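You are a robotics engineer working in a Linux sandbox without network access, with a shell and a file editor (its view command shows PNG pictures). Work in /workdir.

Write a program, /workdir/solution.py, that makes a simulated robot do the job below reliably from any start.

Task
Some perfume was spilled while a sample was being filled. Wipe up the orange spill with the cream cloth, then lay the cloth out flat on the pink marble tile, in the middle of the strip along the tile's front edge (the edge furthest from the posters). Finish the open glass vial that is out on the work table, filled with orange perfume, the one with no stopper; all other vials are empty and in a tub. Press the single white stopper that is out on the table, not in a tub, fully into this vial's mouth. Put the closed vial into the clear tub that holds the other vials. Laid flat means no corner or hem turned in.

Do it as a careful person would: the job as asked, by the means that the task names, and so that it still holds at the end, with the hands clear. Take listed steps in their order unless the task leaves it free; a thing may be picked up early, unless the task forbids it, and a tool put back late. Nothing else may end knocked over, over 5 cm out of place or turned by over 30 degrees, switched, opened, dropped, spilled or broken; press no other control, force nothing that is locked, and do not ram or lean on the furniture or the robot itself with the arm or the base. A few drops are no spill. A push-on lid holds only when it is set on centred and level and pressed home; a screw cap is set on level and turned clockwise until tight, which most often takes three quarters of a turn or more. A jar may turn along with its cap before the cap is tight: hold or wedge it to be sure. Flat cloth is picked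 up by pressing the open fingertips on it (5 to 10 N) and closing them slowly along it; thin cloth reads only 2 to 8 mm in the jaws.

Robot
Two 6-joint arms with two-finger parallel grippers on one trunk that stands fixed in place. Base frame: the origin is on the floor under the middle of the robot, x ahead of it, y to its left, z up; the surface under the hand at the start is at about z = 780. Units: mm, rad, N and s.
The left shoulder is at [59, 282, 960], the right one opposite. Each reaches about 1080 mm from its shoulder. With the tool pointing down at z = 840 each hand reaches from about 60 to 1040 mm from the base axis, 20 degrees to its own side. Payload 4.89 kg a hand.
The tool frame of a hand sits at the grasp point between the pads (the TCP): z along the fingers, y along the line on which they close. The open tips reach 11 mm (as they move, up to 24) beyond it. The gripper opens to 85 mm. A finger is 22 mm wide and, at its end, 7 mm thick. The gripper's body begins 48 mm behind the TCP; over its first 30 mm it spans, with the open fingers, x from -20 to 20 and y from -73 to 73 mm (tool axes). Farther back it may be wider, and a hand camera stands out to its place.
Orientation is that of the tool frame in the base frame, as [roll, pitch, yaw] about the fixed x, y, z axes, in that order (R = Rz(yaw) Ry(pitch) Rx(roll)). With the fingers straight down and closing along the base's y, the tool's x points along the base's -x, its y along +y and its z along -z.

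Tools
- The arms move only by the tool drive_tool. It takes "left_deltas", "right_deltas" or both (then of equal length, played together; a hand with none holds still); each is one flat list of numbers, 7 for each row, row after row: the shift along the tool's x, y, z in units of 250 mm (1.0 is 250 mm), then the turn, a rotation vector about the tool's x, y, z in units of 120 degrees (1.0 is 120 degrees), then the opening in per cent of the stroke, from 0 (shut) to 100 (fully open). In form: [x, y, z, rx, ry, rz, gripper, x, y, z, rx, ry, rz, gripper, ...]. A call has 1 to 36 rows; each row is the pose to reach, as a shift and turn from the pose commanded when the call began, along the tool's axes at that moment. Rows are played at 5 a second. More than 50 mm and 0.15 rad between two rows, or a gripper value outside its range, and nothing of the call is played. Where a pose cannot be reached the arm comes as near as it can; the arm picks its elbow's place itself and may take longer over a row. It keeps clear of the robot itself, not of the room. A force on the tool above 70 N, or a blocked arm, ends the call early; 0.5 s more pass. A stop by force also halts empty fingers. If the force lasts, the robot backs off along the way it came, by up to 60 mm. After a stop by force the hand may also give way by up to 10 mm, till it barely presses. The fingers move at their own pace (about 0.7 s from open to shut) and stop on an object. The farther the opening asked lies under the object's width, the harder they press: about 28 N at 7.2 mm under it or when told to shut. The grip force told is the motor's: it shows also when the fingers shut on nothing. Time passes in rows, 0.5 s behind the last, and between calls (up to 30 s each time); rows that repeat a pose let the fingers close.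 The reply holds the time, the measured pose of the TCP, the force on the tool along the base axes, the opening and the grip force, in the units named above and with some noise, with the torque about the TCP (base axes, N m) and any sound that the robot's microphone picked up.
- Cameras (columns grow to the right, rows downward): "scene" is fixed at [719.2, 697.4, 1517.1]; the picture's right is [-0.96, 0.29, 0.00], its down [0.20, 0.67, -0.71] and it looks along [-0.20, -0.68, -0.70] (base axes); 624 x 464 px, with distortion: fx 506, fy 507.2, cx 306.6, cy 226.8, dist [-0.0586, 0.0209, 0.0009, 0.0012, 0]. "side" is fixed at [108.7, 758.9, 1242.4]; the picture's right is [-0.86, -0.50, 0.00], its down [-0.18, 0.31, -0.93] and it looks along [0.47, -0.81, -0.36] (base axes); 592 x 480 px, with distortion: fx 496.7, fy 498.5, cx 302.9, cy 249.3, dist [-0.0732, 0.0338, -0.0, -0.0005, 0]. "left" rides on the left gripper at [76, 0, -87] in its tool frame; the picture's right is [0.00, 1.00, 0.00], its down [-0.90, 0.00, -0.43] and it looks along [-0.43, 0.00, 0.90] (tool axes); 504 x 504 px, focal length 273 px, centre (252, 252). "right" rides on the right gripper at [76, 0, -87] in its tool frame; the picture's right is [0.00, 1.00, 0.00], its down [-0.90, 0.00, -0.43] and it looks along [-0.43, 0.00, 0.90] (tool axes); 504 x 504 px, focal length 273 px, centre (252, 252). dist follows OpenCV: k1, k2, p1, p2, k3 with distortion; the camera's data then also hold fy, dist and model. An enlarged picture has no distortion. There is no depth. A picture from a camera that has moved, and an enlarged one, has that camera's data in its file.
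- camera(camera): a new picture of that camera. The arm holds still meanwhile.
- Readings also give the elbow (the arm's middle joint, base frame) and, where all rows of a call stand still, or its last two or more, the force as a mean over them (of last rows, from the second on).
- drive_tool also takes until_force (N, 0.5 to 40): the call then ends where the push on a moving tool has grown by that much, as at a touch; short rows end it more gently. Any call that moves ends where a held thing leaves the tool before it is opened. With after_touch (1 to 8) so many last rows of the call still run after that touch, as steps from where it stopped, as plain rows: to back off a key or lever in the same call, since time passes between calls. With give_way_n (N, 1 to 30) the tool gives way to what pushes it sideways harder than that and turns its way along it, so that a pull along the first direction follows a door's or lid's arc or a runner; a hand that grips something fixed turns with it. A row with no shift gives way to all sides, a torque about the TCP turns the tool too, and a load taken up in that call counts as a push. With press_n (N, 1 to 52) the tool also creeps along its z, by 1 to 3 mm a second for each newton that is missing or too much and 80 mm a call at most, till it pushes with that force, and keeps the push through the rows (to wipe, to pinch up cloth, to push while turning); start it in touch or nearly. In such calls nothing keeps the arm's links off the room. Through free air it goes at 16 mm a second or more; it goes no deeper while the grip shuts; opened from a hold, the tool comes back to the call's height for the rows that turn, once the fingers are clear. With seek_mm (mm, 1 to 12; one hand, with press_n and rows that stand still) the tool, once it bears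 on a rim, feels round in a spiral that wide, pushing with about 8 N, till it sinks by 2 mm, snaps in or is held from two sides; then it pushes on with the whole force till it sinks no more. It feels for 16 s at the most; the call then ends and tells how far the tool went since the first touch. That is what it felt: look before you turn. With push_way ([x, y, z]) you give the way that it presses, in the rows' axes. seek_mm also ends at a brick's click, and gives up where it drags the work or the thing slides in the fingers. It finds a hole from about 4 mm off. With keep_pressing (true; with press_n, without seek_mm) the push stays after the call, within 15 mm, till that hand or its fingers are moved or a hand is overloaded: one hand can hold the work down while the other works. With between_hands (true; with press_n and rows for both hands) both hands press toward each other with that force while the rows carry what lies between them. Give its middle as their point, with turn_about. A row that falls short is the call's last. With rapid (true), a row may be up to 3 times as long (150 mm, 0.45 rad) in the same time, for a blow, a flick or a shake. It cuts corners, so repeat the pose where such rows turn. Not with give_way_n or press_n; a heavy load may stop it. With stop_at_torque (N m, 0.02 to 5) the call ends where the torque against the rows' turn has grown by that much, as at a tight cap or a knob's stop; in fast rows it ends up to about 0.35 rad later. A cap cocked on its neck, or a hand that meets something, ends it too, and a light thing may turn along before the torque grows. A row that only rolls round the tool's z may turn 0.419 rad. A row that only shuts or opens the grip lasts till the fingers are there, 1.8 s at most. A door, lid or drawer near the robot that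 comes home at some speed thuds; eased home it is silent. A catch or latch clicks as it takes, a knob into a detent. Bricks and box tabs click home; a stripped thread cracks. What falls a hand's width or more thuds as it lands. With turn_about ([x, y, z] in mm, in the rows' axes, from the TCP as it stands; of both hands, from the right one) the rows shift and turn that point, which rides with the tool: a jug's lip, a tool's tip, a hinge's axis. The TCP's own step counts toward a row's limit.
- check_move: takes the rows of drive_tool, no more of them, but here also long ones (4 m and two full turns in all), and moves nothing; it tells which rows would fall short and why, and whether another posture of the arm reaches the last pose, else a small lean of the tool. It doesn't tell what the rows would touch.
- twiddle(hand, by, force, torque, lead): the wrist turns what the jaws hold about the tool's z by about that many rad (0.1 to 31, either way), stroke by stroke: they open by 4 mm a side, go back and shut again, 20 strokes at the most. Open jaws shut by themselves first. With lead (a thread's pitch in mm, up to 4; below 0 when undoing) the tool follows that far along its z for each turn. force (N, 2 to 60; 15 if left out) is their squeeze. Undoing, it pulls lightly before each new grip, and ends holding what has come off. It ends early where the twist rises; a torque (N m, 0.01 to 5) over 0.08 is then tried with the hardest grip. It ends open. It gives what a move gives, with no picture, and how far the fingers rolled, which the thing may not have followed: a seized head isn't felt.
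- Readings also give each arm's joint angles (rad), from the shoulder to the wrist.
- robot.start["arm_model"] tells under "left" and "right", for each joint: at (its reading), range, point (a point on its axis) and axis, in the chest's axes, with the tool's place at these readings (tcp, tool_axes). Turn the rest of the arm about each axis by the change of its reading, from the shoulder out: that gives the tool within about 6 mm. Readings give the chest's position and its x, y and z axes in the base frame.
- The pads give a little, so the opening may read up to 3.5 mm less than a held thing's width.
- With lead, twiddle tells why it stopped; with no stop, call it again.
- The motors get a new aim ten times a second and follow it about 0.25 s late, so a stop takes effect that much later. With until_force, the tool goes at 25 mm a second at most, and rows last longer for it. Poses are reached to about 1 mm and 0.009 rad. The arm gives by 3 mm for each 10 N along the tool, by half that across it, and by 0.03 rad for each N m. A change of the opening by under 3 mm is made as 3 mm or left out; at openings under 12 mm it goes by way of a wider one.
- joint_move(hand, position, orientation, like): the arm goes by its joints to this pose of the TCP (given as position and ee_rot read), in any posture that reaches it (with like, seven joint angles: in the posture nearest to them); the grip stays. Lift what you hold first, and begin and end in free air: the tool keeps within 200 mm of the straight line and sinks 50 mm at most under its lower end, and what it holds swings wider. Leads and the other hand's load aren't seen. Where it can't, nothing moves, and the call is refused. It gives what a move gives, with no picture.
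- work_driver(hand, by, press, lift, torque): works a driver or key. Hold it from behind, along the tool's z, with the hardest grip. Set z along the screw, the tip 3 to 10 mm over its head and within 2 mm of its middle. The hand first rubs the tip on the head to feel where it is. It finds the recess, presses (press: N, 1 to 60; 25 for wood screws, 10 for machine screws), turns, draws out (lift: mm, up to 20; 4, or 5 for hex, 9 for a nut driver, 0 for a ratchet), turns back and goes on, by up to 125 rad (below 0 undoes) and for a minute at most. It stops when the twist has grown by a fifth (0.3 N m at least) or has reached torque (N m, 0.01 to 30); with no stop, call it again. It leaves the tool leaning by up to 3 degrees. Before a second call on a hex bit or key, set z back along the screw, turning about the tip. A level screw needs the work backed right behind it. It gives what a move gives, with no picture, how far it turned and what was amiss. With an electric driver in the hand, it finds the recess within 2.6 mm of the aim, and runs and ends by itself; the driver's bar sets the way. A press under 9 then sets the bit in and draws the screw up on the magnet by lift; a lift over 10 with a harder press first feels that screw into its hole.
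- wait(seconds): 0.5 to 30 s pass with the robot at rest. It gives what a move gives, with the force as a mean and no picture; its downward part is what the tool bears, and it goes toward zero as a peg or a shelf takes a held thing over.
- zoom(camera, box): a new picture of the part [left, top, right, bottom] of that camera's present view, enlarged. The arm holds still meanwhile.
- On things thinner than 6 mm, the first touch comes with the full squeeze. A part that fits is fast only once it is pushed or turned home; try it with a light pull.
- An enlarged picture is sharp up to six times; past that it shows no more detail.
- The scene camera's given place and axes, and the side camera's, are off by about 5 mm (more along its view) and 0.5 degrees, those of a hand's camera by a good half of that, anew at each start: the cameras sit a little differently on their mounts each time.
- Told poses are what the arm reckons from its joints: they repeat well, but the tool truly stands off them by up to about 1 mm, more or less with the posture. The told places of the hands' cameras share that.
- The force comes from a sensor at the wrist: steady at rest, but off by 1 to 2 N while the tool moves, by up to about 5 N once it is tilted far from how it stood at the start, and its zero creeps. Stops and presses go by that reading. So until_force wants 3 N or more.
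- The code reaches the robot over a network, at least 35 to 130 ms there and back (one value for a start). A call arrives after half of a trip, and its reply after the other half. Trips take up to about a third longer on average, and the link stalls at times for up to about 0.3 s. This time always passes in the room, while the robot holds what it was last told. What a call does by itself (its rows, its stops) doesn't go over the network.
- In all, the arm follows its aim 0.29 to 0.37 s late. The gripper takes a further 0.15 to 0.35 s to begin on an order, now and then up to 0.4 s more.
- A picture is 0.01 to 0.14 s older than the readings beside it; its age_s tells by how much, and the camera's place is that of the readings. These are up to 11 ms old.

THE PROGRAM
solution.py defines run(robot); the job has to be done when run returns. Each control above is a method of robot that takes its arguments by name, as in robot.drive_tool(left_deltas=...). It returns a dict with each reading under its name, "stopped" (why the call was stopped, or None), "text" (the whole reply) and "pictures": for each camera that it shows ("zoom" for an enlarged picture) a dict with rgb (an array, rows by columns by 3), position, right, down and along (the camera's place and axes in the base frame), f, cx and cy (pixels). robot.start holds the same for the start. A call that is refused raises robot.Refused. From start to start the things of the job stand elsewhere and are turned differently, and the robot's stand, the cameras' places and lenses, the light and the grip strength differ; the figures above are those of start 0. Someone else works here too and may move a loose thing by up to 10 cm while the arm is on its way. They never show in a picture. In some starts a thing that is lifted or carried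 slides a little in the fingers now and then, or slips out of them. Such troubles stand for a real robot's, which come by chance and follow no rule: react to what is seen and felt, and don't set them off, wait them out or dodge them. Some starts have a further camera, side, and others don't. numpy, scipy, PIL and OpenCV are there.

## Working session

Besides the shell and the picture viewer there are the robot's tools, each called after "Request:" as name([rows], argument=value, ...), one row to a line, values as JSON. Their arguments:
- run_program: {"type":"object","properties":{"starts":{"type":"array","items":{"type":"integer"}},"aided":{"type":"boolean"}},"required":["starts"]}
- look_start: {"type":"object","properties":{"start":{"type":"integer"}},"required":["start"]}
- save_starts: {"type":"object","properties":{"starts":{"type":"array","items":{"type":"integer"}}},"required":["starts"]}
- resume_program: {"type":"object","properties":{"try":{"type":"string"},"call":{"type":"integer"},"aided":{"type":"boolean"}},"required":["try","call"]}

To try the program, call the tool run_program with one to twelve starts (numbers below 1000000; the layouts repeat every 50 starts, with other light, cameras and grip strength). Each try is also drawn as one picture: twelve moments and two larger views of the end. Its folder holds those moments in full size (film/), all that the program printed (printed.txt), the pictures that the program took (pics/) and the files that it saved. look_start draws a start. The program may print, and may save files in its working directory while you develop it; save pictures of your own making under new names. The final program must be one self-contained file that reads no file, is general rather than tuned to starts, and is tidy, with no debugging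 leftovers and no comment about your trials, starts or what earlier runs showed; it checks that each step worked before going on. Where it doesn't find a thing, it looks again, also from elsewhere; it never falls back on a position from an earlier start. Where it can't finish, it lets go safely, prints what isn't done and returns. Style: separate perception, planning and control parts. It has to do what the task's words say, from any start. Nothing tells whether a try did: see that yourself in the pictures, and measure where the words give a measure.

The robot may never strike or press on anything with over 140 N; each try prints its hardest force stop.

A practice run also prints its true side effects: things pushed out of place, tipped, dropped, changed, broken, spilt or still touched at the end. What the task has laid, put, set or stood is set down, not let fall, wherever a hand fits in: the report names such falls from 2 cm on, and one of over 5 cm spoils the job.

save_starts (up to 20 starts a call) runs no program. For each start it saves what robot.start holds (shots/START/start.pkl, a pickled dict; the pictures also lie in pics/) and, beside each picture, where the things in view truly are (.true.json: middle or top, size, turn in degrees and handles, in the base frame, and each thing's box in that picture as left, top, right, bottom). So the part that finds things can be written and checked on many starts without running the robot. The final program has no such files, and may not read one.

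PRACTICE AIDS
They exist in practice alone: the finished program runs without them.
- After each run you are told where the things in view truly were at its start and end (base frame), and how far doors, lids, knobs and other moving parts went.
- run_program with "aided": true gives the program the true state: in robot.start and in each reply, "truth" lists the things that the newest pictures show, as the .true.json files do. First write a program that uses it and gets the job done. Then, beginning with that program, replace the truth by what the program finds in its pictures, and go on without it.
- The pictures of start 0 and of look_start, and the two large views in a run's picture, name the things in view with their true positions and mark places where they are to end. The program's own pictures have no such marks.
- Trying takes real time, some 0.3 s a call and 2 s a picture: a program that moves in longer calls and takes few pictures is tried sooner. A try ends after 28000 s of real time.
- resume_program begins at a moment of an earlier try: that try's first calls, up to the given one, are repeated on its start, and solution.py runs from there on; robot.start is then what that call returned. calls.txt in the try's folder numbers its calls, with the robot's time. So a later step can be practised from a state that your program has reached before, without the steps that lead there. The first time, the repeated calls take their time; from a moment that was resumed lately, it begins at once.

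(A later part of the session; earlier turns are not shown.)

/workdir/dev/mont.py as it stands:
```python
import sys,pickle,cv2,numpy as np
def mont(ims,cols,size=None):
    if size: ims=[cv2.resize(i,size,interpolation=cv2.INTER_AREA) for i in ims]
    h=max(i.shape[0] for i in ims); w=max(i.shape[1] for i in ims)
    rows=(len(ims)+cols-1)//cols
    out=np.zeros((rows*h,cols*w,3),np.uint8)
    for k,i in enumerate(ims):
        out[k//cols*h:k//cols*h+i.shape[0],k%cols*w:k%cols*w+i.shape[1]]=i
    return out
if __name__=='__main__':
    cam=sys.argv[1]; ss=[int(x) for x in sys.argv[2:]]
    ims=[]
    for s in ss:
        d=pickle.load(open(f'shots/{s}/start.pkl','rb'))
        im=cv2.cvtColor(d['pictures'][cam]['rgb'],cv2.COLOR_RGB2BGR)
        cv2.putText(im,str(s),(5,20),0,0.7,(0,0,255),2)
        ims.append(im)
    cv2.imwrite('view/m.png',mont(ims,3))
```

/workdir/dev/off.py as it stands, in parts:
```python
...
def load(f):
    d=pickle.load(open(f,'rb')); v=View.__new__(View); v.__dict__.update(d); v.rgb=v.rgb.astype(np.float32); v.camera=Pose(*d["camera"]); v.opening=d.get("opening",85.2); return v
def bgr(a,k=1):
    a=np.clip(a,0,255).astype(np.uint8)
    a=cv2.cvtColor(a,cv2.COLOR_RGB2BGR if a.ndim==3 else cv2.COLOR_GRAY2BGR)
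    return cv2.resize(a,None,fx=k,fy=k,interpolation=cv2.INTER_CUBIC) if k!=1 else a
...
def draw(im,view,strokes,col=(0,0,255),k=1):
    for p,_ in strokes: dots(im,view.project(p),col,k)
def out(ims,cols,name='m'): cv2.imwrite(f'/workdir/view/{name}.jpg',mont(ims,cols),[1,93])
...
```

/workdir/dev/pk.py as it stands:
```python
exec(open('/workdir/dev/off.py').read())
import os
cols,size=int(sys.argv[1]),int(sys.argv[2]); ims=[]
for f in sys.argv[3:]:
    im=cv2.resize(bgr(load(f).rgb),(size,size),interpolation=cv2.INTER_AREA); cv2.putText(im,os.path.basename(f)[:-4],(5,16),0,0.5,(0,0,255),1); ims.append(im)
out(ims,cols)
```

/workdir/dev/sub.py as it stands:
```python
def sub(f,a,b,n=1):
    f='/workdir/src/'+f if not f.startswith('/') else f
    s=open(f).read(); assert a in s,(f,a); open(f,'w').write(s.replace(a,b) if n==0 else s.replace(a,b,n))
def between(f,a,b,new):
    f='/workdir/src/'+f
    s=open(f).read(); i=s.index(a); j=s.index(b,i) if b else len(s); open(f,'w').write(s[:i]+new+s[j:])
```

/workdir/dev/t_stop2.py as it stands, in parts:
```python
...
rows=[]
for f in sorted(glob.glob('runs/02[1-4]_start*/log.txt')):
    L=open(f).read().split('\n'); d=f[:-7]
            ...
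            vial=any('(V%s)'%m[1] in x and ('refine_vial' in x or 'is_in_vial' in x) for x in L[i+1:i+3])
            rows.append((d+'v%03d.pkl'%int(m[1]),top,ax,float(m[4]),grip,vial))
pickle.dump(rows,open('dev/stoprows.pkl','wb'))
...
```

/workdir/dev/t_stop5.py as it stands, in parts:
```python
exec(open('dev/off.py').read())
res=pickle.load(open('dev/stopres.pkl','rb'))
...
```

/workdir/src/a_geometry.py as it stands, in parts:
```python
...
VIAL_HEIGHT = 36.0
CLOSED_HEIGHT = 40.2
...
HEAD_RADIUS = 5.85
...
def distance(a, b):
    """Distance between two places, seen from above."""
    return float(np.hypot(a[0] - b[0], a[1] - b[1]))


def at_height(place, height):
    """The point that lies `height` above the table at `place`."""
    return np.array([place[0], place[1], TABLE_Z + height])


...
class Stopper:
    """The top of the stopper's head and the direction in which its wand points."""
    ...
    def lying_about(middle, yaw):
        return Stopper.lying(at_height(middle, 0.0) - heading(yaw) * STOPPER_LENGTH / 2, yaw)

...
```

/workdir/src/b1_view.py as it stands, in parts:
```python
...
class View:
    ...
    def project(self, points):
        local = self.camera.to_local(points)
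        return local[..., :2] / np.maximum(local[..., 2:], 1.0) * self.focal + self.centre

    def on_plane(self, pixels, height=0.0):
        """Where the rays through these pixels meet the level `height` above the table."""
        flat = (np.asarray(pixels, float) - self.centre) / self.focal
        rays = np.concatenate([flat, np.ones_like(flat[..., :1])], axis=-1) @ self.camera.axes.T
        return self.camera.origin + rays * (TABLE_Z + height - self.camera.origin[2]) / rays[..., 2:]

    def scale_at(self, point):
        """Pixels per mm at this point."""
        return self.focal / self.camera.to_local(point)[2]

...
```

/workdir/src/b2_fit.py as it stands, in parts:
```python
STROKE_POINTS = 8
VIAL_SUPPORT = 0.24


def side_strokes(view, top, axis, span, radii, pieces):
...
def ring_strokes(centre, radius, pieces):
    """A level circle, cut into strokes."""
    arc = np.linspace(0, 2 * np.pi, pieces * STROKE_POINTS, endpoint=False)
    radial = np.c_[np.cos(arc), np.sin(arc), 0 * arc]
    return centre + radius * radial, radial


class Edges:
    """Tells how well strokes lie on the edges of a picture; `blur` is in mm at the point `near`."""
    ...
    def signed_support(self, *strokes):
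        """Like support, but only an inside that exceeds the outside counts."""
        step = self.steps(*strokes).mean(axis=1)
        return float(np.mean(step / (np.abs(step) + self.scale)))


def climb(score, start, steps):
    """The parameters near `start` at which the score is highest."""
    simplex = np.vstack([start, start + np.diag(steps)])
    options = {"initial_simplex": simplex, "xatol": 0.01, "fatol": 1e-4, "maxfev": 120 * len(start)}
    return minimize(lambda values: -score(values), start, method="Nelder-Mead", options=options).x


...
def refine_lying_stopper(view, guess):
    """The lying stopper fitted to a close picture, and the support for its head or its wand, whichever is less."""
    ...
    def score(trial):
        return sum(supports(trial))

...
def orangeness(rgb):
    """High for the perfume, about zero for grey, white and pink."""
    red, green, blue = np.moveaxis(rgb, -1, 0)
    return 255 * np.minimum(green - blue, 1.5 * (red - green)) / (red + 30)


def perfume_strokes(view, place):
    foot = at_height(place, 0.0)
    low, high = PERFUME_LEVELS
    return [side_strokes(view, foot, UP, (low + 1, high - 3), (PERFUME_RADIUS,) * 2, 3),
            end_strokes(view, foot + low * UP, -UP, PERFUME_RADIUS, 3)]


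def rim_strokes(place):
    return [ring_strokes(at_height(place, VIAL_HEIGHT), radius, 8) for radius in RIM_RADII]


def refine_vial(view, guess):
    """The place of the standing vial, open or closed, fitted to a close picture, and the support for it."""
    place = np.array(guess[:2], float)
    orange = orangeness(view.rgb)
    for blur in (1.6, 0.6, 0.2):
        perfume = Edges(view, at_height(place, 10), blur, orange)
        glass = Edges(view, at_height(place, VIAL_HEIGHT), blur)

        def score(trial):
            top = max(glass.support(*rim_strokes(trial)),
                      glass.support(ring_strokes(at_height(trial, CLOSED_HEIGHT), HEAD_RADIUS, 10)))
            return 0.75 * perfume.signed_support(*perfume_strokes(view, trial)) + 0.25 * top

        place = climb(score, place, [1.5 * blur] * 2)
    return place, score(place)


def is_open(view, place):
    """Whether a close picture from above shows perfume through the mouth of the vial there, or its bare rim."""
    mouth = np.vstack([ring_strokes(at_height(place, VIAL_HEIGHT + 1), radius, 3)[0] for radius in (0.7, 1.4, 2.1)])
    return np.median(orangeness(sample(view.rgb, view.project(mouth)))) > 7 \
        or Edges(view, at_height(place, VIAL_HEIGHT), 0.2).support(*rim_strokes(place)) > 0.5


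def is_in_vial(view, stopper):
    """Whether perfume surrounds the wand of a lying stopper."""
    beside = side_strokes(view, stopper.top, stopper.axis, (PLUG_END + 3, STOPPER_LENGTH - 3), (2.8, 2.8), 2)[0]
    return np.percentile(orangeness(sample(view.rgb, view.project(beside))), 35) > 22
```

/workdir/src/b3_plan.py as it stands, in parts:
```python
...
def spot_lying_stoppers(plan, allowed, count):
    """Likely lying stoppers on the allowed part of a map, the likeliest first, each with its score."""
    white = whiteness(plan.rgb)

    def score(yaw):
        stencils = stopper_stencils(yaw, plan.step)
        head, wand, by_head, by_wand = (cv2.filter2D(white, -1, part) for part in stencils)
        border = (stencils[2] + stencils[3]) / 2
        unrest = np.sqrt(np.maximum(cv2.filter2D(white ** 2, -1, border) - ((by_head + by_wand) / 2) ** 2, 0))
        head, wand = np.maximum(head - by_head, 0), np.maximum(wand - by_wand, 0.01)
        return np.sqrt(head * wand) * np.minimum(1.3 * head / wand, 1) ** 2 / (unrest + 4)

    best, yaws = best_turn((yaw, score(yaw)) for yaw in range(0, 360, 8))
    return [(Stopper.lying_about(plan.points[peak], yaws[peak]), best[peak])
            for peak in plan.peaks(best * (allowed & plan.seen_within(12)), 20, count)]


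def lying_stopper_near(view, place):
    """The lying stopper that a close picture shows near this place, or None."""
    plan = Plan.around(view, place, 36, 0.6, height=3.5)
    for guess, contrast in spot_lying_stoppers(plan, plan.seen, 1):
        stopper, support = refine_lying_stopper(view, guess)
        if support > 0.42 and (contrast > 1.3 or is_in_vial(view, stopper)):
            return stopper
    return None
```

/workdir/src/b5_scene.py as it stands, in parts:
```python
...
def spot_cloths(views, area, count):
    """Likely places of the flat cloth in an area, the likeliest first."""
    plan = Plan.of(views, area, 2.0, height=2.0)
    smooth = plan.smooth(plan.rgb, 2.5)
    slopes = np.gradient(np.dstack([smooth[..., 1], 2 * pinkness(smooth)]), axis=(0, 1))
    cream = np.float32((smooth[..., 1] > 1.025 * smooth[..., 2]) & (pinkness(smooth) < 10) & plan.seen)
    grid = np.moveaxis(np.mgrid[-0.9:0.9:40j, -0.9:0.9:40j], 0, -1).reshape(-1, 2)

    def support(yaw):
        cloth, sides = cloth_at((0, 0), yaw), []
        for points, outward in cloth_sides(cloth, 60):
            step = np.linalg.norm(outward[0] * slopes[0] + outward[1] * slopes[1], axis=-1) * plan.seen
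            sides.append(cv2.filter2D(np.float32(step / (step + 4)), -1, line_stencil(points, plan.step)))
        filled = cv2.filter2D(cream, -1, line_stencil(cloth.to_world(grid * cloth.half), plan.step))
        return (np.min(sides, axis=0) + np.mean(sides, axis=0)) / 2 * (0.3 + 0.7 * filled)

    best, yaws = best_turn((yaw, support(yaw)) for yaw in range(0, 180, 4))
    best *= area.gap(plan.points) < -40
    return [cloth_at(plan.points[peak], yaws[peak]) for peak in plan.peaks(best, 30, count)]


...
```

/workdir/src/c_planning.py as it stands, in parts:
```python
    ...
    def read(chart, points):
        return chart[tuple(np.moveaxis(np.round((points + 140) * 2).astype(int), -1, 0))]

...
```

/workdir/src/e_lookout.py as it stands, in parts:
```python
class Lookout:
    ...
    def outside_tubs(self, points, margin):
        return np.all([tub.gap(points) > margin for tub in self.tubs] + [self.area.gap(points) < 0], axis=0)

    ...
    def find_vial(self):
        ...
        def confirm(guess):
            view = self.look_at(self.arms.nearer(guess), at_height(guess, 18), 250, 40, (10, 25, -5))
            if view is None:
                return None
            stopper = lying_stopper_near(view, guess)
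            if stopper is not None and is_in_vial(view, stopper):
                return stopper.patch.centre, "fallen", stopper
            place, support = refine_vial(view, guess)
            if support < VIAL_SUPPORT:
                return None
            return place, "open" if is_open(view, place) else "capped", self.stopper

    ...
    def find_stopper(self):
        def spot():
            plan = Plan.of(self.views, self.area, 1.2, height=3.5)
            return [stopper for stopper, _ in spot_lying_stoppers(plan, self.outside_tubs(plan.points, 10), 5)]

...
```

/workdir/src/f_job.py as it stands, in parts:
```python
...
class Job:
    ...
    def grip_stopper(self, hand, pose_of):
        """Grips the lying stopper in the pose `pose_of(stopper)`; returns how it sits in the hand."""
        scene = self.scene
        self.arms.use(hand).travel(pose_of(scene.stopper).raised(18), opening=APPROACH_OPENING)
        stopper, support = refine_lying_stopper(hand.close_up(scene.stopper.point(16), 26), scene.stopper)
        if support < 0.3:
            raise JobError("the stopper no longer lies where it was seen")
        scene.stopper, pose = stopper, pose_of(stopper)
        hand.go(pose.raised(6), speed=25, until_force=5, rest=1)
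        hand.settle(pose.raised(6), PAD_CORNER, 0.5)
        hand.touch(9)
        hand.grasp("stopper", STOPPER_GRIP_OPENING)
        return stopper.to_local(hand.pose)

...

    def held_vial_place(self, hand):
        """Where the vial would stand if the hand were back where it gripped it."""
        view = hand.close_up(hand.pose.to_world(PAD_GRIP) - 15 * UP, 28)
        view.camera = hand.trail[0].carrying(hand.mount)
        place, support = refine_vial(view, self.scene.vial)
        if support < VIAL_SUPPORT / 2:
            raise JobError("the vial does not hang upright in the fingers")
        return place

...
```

View /workdir/view/m.jpg

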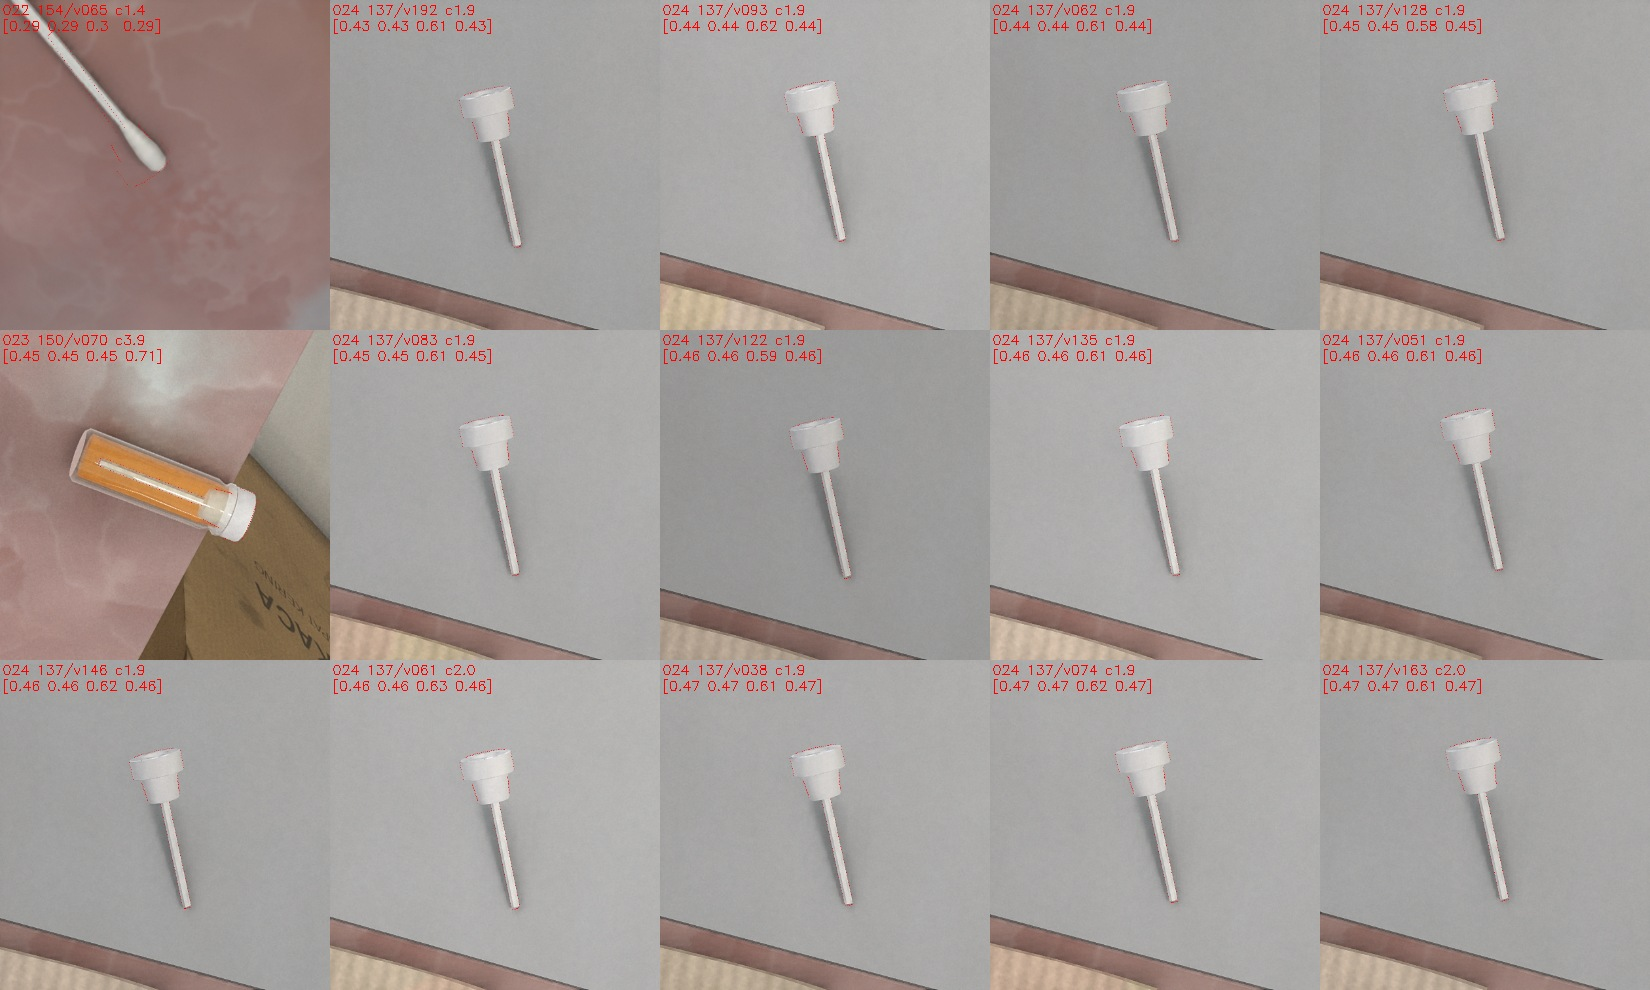

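```bash
cd /workdir; cat > dev/ed1.py <<'EOF'
exec(open('dev/sub.py').read())
sub('b3_plan.py','''    for guess, contrast in spot_lying_stoppers(plan, plan.seen, 1):
        stopper, support = refine_lying_stopper(view, guess)
        if support > 0.42 and (contrast > 1.3 or is_in_vial(view, stopper)):
''','''    for guess in spot_lying_stoppers(plan, plan.seen, 1):
        stopper, support = refine_lying_stopper(view, guess)
        if support > STOPPER_SUPPORT:
''')
sub('b3_plan.py','the likeliest first, each with its score."""\n    white','the likeliest first."""\n    white')
sub('b3_plan.py','''[(Stopper.lying_about(plan.points[peak], yaws[peak]), best[peak])
''','''[Stopper.lying_about(plan.points[peak], yaws[peak])
''')
sub('e_lookout.py','return [stopper for stopper, _ in spot_lying_stoppers(plan, self.outside_tubs(plan.points, 10), 5)]','return spot_lying_stoppers(plan, self.outside_tubs(plan.points, 10), 5)')
sub('b2_fit.py','VIAL_SUPPORT = 0.24\n','VIAL_SUPPORT = 0.24\nSTOPPER_SUPPORT = 0.35\n')
sub('f_job.py','if support < 0.3:','if support < 0.8 * STOPPER_SUPPORT:')
EOF
python3 dev/ed1.py; cut -c1-170 runs/024_start2038/log.txt | head -60; echo; grep -n "INJECT" -A70 runs/024_start166/log.txt | cut -c1-170 | grep -v refine_tub
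```

```text
   0.0 > look_round
  13.5 > survey
  32.4     find_strip () -> P(679.2,-50.2,0.2)
  32.4     refine_tub (V8) -> (P(862.9,161.5,14.2) 0.75)
  32.4     refine_tub (V9) -> (P(863.2,161.6,14.4) 0.73)
  32.4     refine_tub (V11) -> (P(852.0,-275.4,104.2) 0.62)
  32.4     refine_tub (V12) -> (P(851.7,-272.3,105.0) 0.43)
  32.4     refine_tub (V9) -> (P(786.6,-43.7,163.9) 0.28)
  32.4     find_tubs () -> (P(862.9,161.5,14.2) P(852.0,-275.4,104.2))
  49.6     refine_lying_stopper (V13) -> (S([655.39 226.89 786.48],[-0.98 -0.14 -0.15]) 0.09)
  49.6     refine_vial (V13) -> ([628.16 246.76] 0.12)
  57.2     refine_lying_stopper (V14) -> (S([812.78 -94.23 786.48],[-0.99  0.08 -0.15]) 0.19)
  57.2     refine_vial (V14) -> ([818.92 -88.78] 0.06)
  57.2 > survey
  80.2     refine_tub (V17) -> (P(863.4,161.6,14.1) 0.69)
  80.2     refine_tub (V20) -> (P(863.9,159.8,14.3) 0.56)
  80.2     refine_tub (V17) -> (P(773.3,-27.5,163.0) 0.41)
  80.2     find_tubs () -> (P(863.4,161.6,14.1))
  96.3     refine_lying_stopper (V21) -> (S([654.23 227.74 786.48],[-0.87 -0.48 -0.15]) 0.08)
  96.3     refine_vial (V21) -> ([627.59 240.59] 0.46)
  96.3     is_open (V21) -> True
 106.4     refine_lying_stopper (V22) -> (S([ 577.19 -154.72  786.48],[-0.94  0.29 -0.15]) 0.60)
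 106.4 > wipe
 110.8     trace_cloth (V23) -> (P(806.1,-35.7,75.0) 0.72 1.45)
 110.8     find_puddles () -> ([1284])
 113.9     find_puddles () -> ([2955])
 113.9 > bring_cloth
 116.2     refine_lying_stopper (V25) -> (S([ 577.28 -154.51  786.48],[-0.94  0.3  -0.15]) 0.60)
 116.2 > draw_cloth
 119.5     trace_cloth (V26) -> (P(805.6,-33.8,76.4) 0.58 -0.48)
 123.0     * stopped in row 6 (right hand): touch  right [766.9 -32.1 801.3] [0.5 0.4 1.5] w 60.50
 124.2     press 8 tip [767.04 -31.8  781.66] [-1.3  0.   8.1]
 135.6     trace_cloth (V27) -> (P(477.5,-55.2,90.1) 0.55 1.96)
 135.6 > bring_cloth
 137.7     refine_lying_stopper (V28) -> (S([ 577.29 -154.73  786.48],[-0.94  0.29 -0.15]) 0.60)
 137.7 > draw_cloth
 141.0     trace_cloth (V29) -> (P(477.0,-55.2,89.4) 0.42 1.71)
 144.4     * stopped in row 6 (right hand): touch  right [518.3 -54.3 801.2] [ 0.1 -0.5  1.8] w 60.50
 145.7     press 8 tip [518.43 -54.1  781.76] [-0.5 -0.6  6.8]
 154.0     trace_cloth (V30) -> (P(678.0,-51.8,90.7) 0.62 1.41)
 156.5     find_puddles () -> ()
 156.5 > lay_cloth
 159.1     trace_cloth (V32) -> (P(678.2,-51.6,90.6) 0.64 1.05)
 159.1 > close_vial
 166.0     refine_lying_stopper (V33) -> (S([654.7  228.33 786.48],[-0.86 -0.48 -0.15]) 0.09)
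 166.0     refine_vial (V33) -> ([627.73 240.75] 0.46)
 166.0     is_open (V33) -> True
 166.0 > set_stopper
 166.0 > stances_for_stopper
 166.0 < stances_for_stopper (([3] T([532.8  344.04 936.43])) ([3] T([493.87 282.73 936.43])) ([3] T([490.81 210.17 936.43])))
 166.0 > take_stopper
 173.8     refine_lying_stopper (V34) -> (S([ 577.01 -154.84  786.48],[-0.94  0.3  -0.15]) 0.57)
 173.8 > can_take
 173.8 < can_take True
 173.8 > grip_stopper
 177.9     refine_lying_stopper (V35) -> (S([ 576.7  -154.91  786.48],[-0.94  0.29 -0.15]) 0.60)
 182.8     settle 3 [-0.02  0.48 -0.1 ]
 184.8     * stopped in row 6 (right hand): touch  right [ 583.9 -157.8  805.3] [1.5 2.6 1.5] w 27.50
 187.6     grasp stopper 10.80 13.30 T([ 583.7 -157.4  805.7])
 187.6 < grip_stopper S([-6.97  0.18 19.39],[ 0.65 -0.01  0.76])

110: 225.3 !! INJECT drop T([747.6 258.9 843.8])
111- 232.5 !! lower_into_tub what the left hand held slipped out
112- 234.2 > stow_vial
116- 244.0     find_heads () -> [18]
117- 247.3     refine_lying_stopper (V43) -> (S([763.6  254.02 786.48],[-0.8  -0.58 -0.15]) 0.08)
118- 247.3     refine_vial (V43) -> ([746.43 268.3 ] 0.16)
119- 247.3 > survey
127- 265.4     find_tubs () -> (P(876.9,220.6,-1.2) P(853.0,-225.8,105.3))
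128- 280.7     refine_lying_stopper (V50) -> (S([760.75 301.76 786.48],[-0.17 -0.97 -0.15]) 0.60)
129- 280.7     is_in_vial (V50) -> True
130- 280.7 > close_vial
131- 282.6     refine_lying_stopper (V51) -> (S([760.61 301.56 786.48],[-0.18 -0.97 -0.15]) 0.59)
132- 282.6     is_in_vial (V51) -> True
133- 282.6 > stand_vial_up
134- 282.6 > move_stopper
135- 284.9     refine_lying_stopper (V52) -> (S([761.05 300.9  786.48],[-0.25 -0.96 -0.15]) 0.65)
136- 284.9 > can_take
137- 284.9 < can_take False
138- 284.9 > can_take
139- 284.9 < can_take False
140- 284.9 > can_take
141- 284.9 < can_take False
142- 284.9 > can_take
143- 284.9 < can_take False
144- 284.9 > can_take
145- 284.9 < can_take False
146- 284.9 > can_take
147- 284.9 < can_take False
148- 284.9 > can_take
149- 284.9 < can_take False
150- 284.9 > can_take
151- 284.9 < can_take False
152- 284.9 > can_take
153- 284.9 < can_take False
154- 284.9 > can_take
155- 284.9 < can_take False
156- 284.9 > can_take
157- 284.9 < can_take False
158- 284.9 > can_take
159- 284.9 < can_take False
160- 284.9 > can_take
161- 284.9 < can_take False
162- 284.9 > can_take
163- 284.9 < can_take False
164- 284.9 > can_take
165- 284.9 < can_take False
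166- 284.9 > can_take
167- 284.9 < can_take False
168- 284.9 > can_take
169- 284.9 < can_take False
170- 284.9 > can_take
171- 284.9 < can_take False
172- 284.9 > can_take
173- 284.9 < can_take False
174- 284.9 > can_take
175- 284.9 < can_take False
176- 284.9 > can_take
177- 284.9 < can_take False
178- 284.9 > can_take
179- 284.9 < can_take False
180- 284.9 > can_take
```

```bash
cd /workdir; python3 dev/pk.py 4 450 runs/024_start2038/v013.pkl runs/024_start2038/v021.pkl runs/024_start2038/v007.pkl runs/024_start2038/v008.pkl
```

```text
(no output)
```

View /workdir/view/m.jpg

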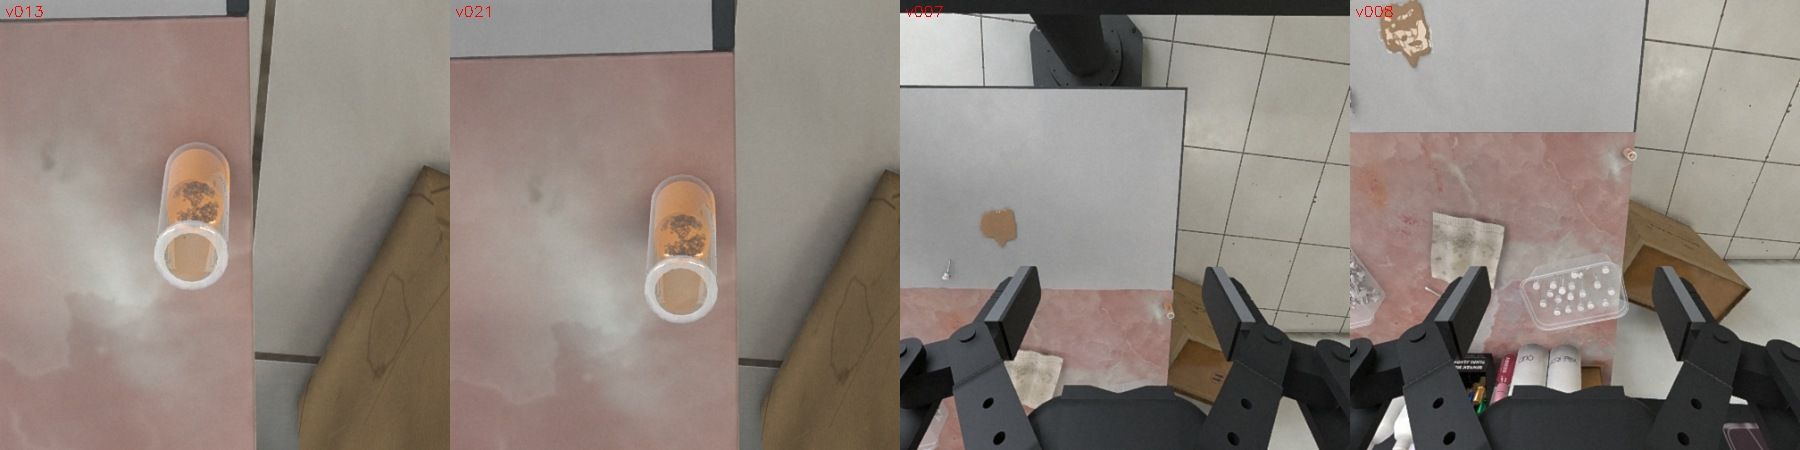

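```bash
cd /workdir; cat > dev/ed1.py <<'EOF'
exec(open('dev/sub.py').read())
between('b2_fit.py','def refine_vial(view, guess):','def is_open(view, place):','''def refine_vial(view, guess, reach=0.0):
    """The place of the standing vial, open or closed, fitted to a close picture, and the support for it.

    It is sought at the guess and, if that is rough, as far as `reach` from it.
    """
    def score(trial):
        top = max(glass.support(*rim_strokes(trial)),
                  glass.support(ring_strokes(at_height(trial, CLOSED_HEIGHT), HEAD_RADIUS, 10)))
        return 0.75 * perfume.signed_support(*perfume_strokes(view, trial)) + 0.25 * top

    shifts = np.arange(-reach, reach + 1, 3.0)
    places = [np.array(guess[:2]) + shift for shift in product(shifts, shifts)]
    orange = orangeness(view.rgb)
    for blur in (1.6, 0.6, 0.2):
        perfume = Edges(view, at_height(guess, 10), blur, orange)
        glass = Edges(view, at_height(guess, VIAL_HEIGHT), blur)
        places = [climb(score, place, [1.5 * blur] * 2) for place in sorted(places, key=score)[-3:]]
    place = max(places, key=score)
    return place, score(place)


''')
sub('e_lookout.py','place, support = refine_vial(view, guess)','place, support = refine_vial(view, guess, reach=18.0)')
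EOF
python3 dev/ed1.py
cat > dev/t_v.py <<'EOF'
exec(open('dev/off.py').read())
import re,random
from multiprocessing import Pool
rows=[]
for f in sorted(glob.glob('runs/02[1-4]_start*/log.txt')):
    L=open(f).read().split('\n'); d=f[:-7]
    for i,l in enumerate(L):
        m=re.search(r'refine_vial \(V(\d+)\) -> \(\[(.*?)\] ([\d.-]+)\)',l)
        if m and 'refine_lying_stopper (V%s)'%m[1] in L[i-1]+L[i-2]:
            rows.append((d+'v%03d.pkl'%int(m[1]),np.array([float(x) for x in m[2].split()]),float(m[3])))
random.seed(0); rows=[r for r in rows if r[2]<0.3 or random.random()<0.3]; print(len(rows))
def job(r):
    v=load(r[0]); g=v.on_plane(np.array(v.rgb.shape[1::-1])/2,18)[:2]
    t=time.process_time(); p,s=refine_vial(v,g,18.0); return r,p,s,time.process_time()-t
with Pool(2) as P: res=P.map(job,rows,4)
good=[x for x in res if x[0][2]>=0.3]
print('good: max move',max(distance(x[0][1],x[1]) for x in good),'min sup',min(x[2] for x in good),'time',np.mean([x[3] for x in res]))
bad=sorted([x for x in res if x[0][2]<0.3],key=lambda x:-x[2])
print(np.array([x[2] for x in bad]))
ims=[]
for r,p,s,_ in bad[:20]:
    v=load(r[0]); im=bgr(v.rgb); draw(im,v,perfume_strokes(v,p)+rim_strokes(p),(255,0,0))
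    im=cv2.resize(im,(330,330)); cv2.putText(im,r[0][5:].replace('_start',' ')[:-4]+' %.2f>%.2f'%(r[2],s),(2,14),0,0.45,(0,0,255),1); ims.append(im)
out(ims,5)
EOF
time OMP_NUM_THREADS=1 python3 dev/t_v.py
```

```text
105
good: max move 0.018345050554126743 min sup 0.3220839923442065 time 0.24971517942857147
[0.45 0.29 0.29 0.27 0.27 0.26 0.26 0.26 0.25 0.25 0.24 0.23 0.23 0.23
 0.23 0.21 0.19 0.19 0.18 0.17 0.15 0.15 0.11 0.09 0.09 0.09 0.09 0.05
 0.02 0.02 0.02 0.02]
real	0m13.721s
user	0m26.067s
sys	0m0.689s
```

View /workdir/view/m.jpg

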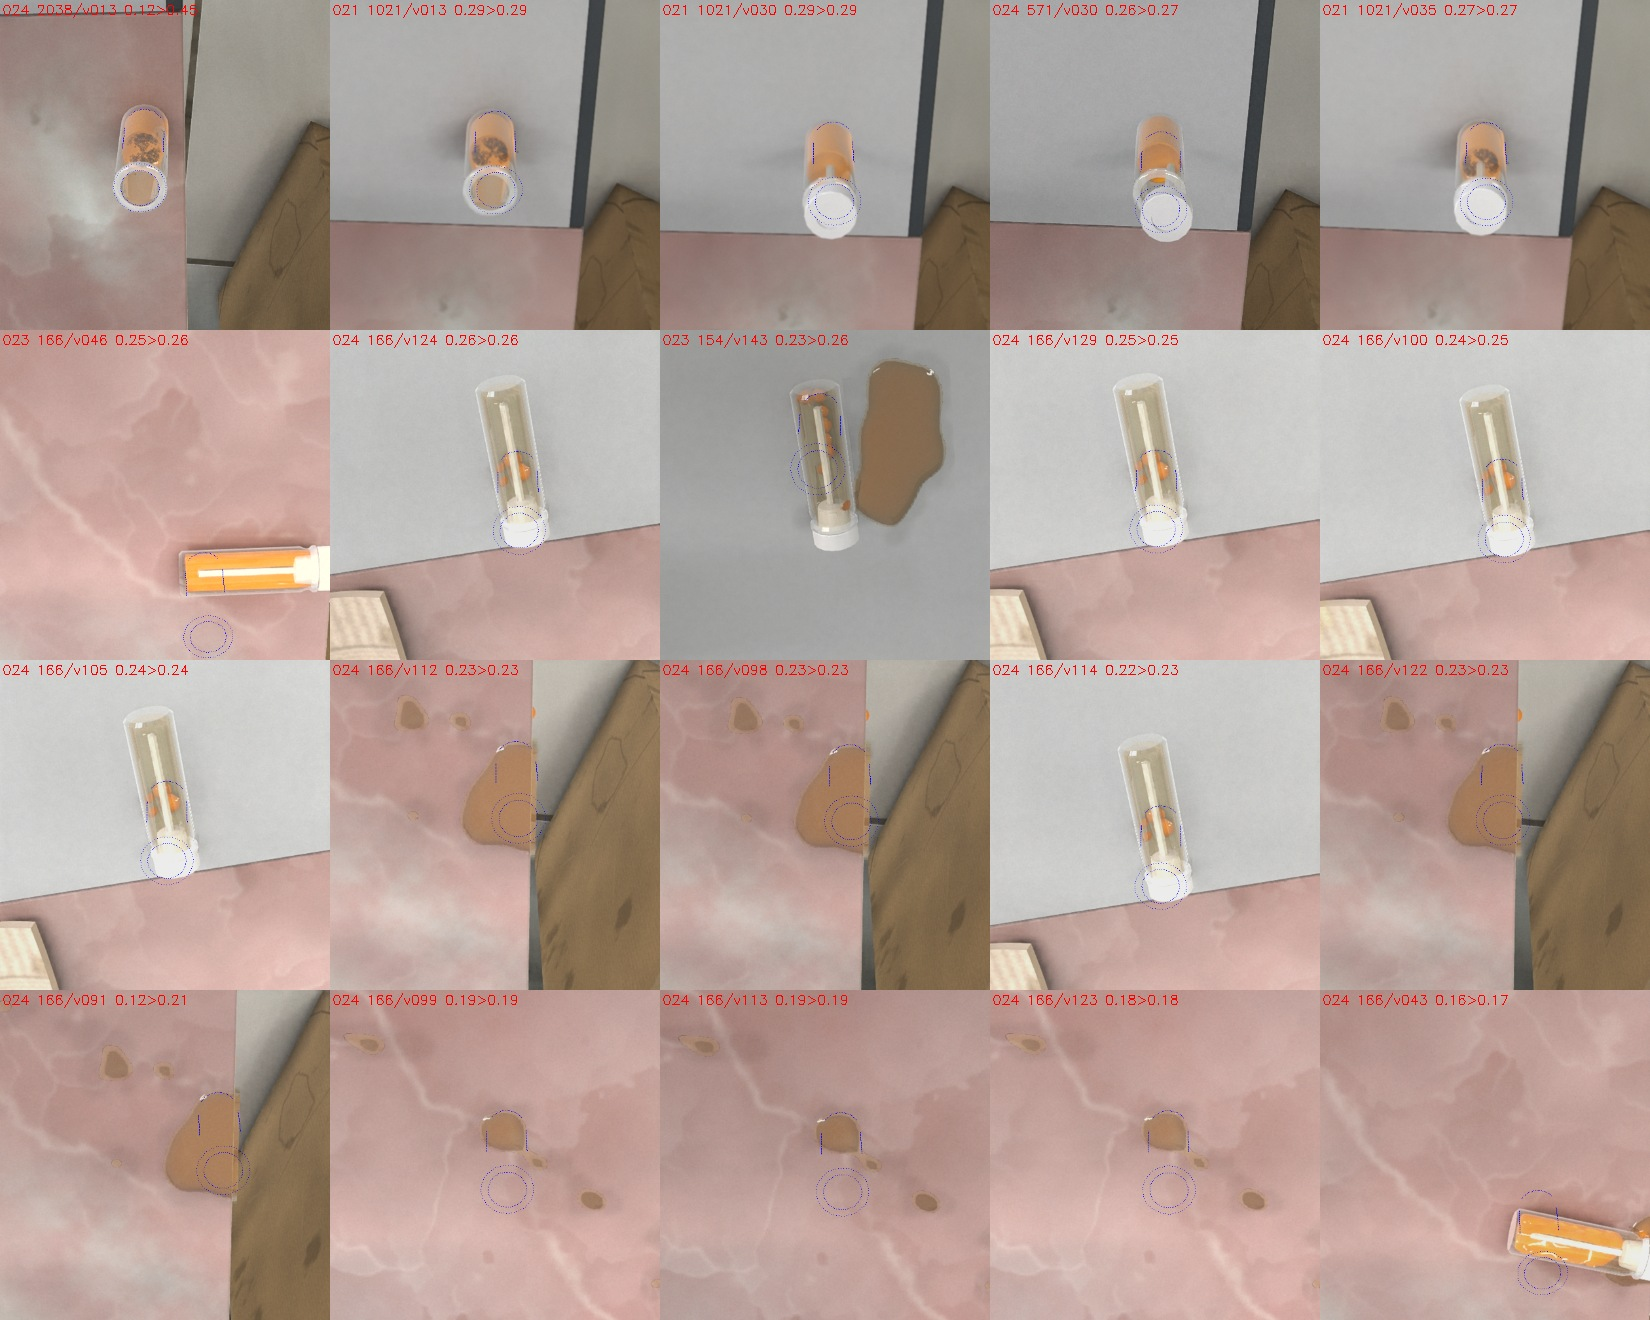

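```bash
cd /workdir; grep -h "refine_vial\|sink\|feel_head" runs/021_start1021/log.txt runs/024_start571/log.txt | cut -c1-150; cat > dev/t_v2.py <<'EOF'
exec(open('dev/off.py').read())
import re
ims=[]
for d,ns in (('021_start1021',(13,25,26,27,28)),):
  L=open(f'runs/{d}/log.txt').read()
  for m in list(re.finditer(r'refine_vial \(V(\d+)\) -> \(\[(.*?)\] ([\d.-]+)\)',L))[:5]:
    v=load(f'runs/{d}/v%03d.pkl'%int(m[1])); p=np.array([float(x) for x in m[2].split()])
    c=v.project(at_height(p,20)); r=int(26*v.scale_at(at_height(p,20)))
    for im in (bgr(v.rgb),bgr(orangeness(v.rgb)*2.5+60)):
        draw(im,v,perfume_strokes(v,p)+rim_strokes(p),(255,0,0))
        im=cv2.getRectSubPix(im,(2*r,2*r),tuple(map(float,c))); im=cv2.resize(im,(400,400),interpolation=cv2.INTER_CUBIC); cv2.putText(im,m[1]+' '+m[3],(2,14),0,0.5,(0,0,255),1); ims.append(im)
out(ims[::2]+ims[1::2],5)
EOF
python3 dev/t_v2.py
```

```text
  49.7     refine_vial (V13) -> ([623.33 326.05] 0.29)
 115.2     refine_vial (V23) -> ([623.31 325.76] 0.30)
 143.4     refine_vial (V26) -> ([622.97 323.63] 0.51)
 143.4     refine_vial (V27) -> ([623.21 324.22] 0.49)
 145.0     refine_vial (V28) -> ([622.94 323.74] 0.50)
 145.0     refine_vial (V29) -> ([622.8  324.75] 0.48)
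 173.7     refine_vial (V30) -> ([623.34 325.65] 0.29)
 177.1     refine_vial (V31) -> ([623.02 325.55] 0.32)
 207.6     refine_vial (V35) -> ([623.81 325.78] 0.27)
 215.4     refine_vial (V36) -> ([623.71 324.46] 0.42)
 220.7     refine_vial (V37) -> ([624.19 324.24] 0.50)
 226.0     refine_vial (V38) -> ([624.06 324.19] 0.51)
 237.1     refine_vial (V40) -> ([624.09 324.15] 0.52)
  48.4     refine_vial (V13) -> ([622. 324.] 0.44)
 117.8     refine_vial (V25) -> ([622.24 324.12] 0.44)
 146.6     refine_vial (V28) -> ([623.12 323.33] 0.50)
 146.6     refine_vial (V29) -> ([621.47 325.09] 0.51)
 164.3     refine_vial (V30) -> ([626.11 324.51] 0.26)
 167.6     refine_vial (V31) -> ([622.48 323.83] 0.38)
 167.6 > feel_head
 174.8 < feel_head 4.76
 177.8     refine_vial (V32) -> ([622.25 323.31] 0.39)
 189.0     refine_vial (V33) -> ([622.54 324.38] 0.33)
 189.0 > feel_head
 197.0 < feel_head 0.16
 218.9     refine_vial (V37) -> ([622.36 323.61] 0.45)
 224.8     refine_vial (V38) -> ([622.81 323.66] 0.46)
 229.9     refine_vial (V39) -> ([623.17 323.61] 0.49)
 235.2     refine_vial (V40) -> ([623.2  323.61] 0.51)
 246.3     refine_vial (V42) -> ([623.25 323.65] 0.52)
```

View /workdir/view/m.jpg

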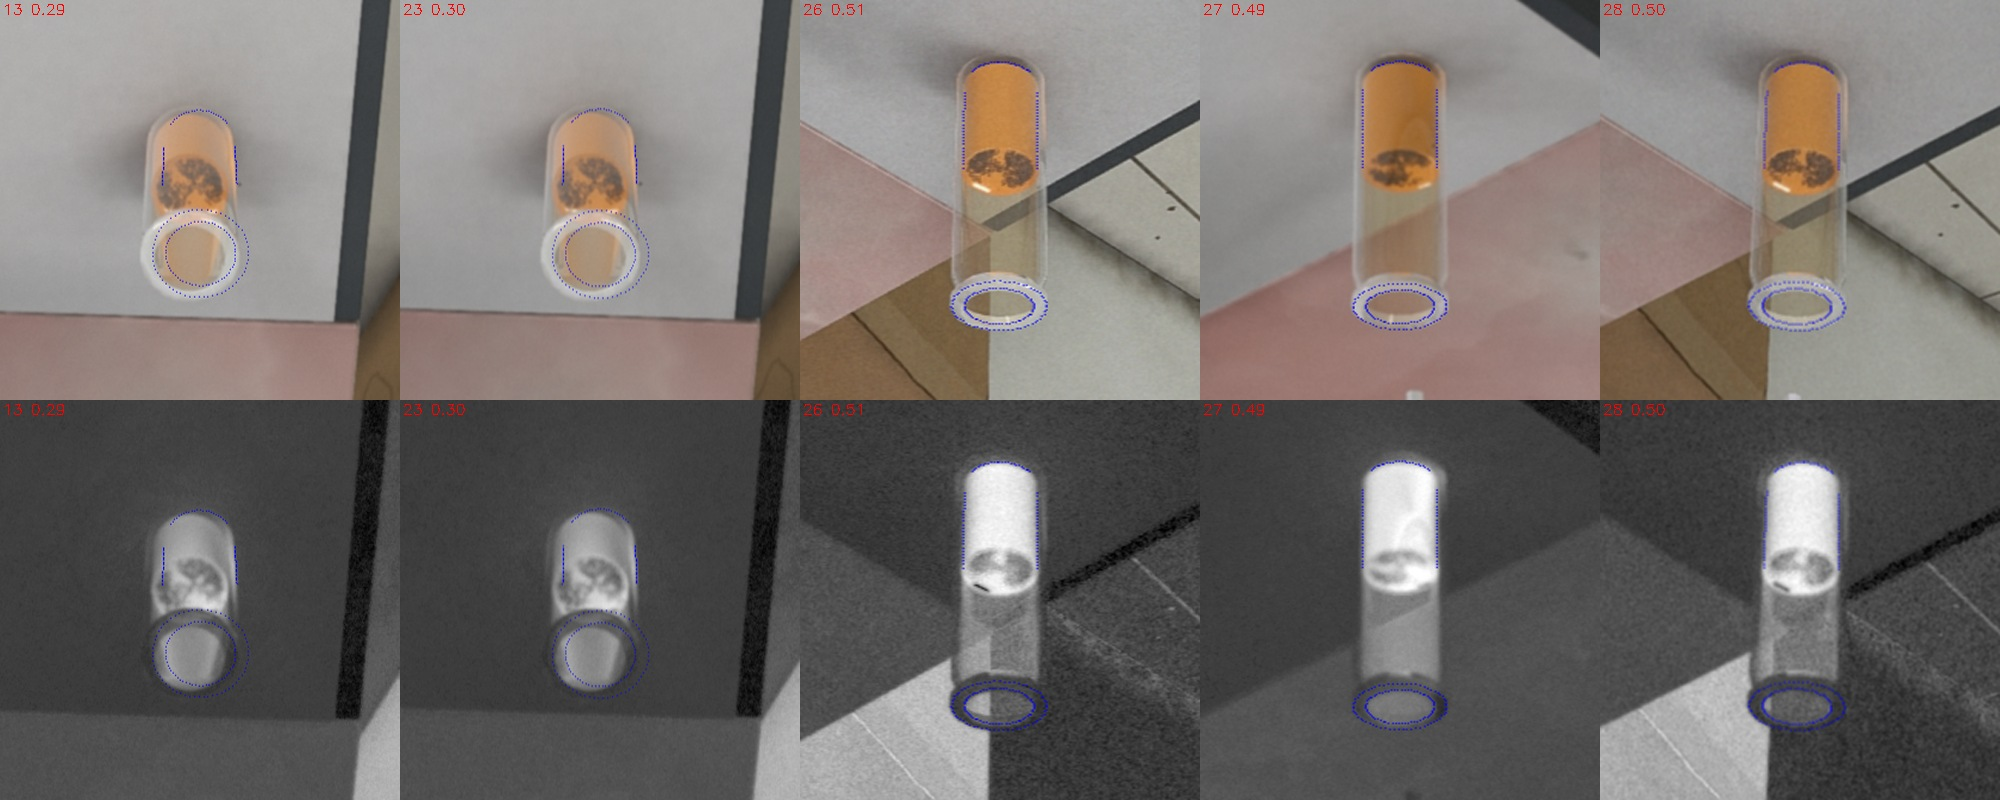

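```bash
cd /workdir; cat > dev/ed1.py <<'EOF'
exec(open('dev/sub.py').read())
between('b2_fit.py','    shifts = np.arange(-reach, reach + 1, 3.0)','def is_open(view, place):','''    place, orange = np.array(guess[:2], float), orangeness(view.rgb)
    for blur, span, step in ((1.6, reach, 3.0), (0.6, 3.0, 1.0), (0.2, 1.6, 0.4)):
        perfume = Edges(view, at_height(place, 10), blur, orange)
        glass = Edges(view, at_height(place, VIAL_HEIGHT), blur)
        starts = [place + shift for shift in product(np.arange(-span, span + 0.1, step), repeat=2)]
        place = max((climb(score, start, [blur] * 2) for start in sorted(starts, key=score)[-3:]), key=score)
    return place, score(place)


''')
EOF
python3 dev/ed1.py
cat > dev/t_v.py <<'EOF'
exec(open('dev/off.py').read())
import re,random
from multiprocessing import Pool
rows=[]
for f in sorted(glob.glob('runs/02[1-4]_start*/log.txt')):
    if re.search('start(150|154|166)/',f): continue
    L=open(f).read().split('\n'); d=f[:-7]
    for i,l in enumerate(L):
        m=re.search(r'refine_vial \(V(\d+)\) -> \(\[(.*?)\] ([\d.-]+)\)',l)
        if m and 'held_vial_place' not in L[i-1]:
            rows.append((d+'v%03d.pkl'%int(m[1]),np.array([float(x) for x in m[2].split()]),float(m[3]),'refine_lying_stopper (V%s)'%m[1] in L[i-1]+L[i-2]))
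print(len(rows))
def job(r):
    v=load(r[0]); g=v.on_plane(np.array(v.rgb.shape[1::-1])/2,18)[:2] if r[3] else r[1]+[0.7,-0.7]
    t=time.process_time(); p,s=refine_vial(v,g,18.0*r[3]); return r,p,s,time.process_time()-t
with Pool(2) as P: res=P.map(job,rows,4)
print('time',np.mean([x[3] for x in res]))
print('look',np.sort([x[2] for x in res if x[0][3]])[:40]); print('other',np.sort([x[2] for x in res if not x[0][3]])[:40])
mv=sorted(res,key=lambda x:-distance(x[0][1],x[1])*(x[2]>0.2)); print(np.array([distance(x[0][1],x[1]) for x in mv[:50]]))
ims=[]
for r,p,s,_ in mv[:20]:
    v=load(r[0]); im=bgr(v.rgb); draw(im,v,perfume_strokes(v,p)+rim_strokes(p),(255,0,0))
    c=v.project(at_height(p,20)); k=int(26*v.scale_at(at_height(p,20))); im=cv2.getRectSubPix(im,(2*k,2*k),tuple(map(float,c)))
    im=cv2.resize(im,(330,330)); cv2.putText(im,r[0][5:].replace('_start',' ')[:-4]+' %.2f>%.2f %.1f'%(r[2],s,distance(r[1],p)),(2,14),0,0.45,(0,0,255),1); ims.append(im)
out(ims,5)
EOF
time OMP_NUM_THREADS=1 python3 dev/t_v.py
```

```text
539
time 0.23711756082560287
look [0.02 0.02 0.04 0.09 0.09 0.15 0.16 0.29 0.3  0.31 0.31 0.32 0.32 0.32
 0.33 0.33 0.33 0.33 0.33 0.34 0.34 0.34 0.34 0.35 0.35 0.35 0.35 0.36
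 0.36 0.36 0.36 0.36 0.37 0.37 0.37 0.38 0.38 0.38 0.38 0.39]
other [0.08 0.08 0.31 0.31 0.31 0.32 0.32 0.33 0.33 0.33 0.34 0.34 0.34 0.34
 0.34 0.34 0.34 0.35 0.35 0.35 0.35 0.35 0.35 0.35 0.35 0.36 0.36 0.36
 0.36 0.36 0.36 0.36 0.36 0.36 0.36 0.36 0.37 0.37 0.37 0.37]
[6.04 4.16 3.83 1.6  1.52 1.47 1.46 1.46 1.44 1.4  1.39 1.36 1.31 1.3
 1.3  1.26 1.24 1.2  1.   1.   0.8  0.32 0.26 0.21 0.2  0.19 0.17 0.17
 0.16 0.14 0.1  0.06 0.06 0.03 0.03 0.03 0.03 0.02 0.02 0.02 0.02 0.02
 0.02 0.02 0.02 0.02 0.02 0.02 0.02 0.02]
real	1m5.251s
user	2m5.146s
sys	0m3.424s
```

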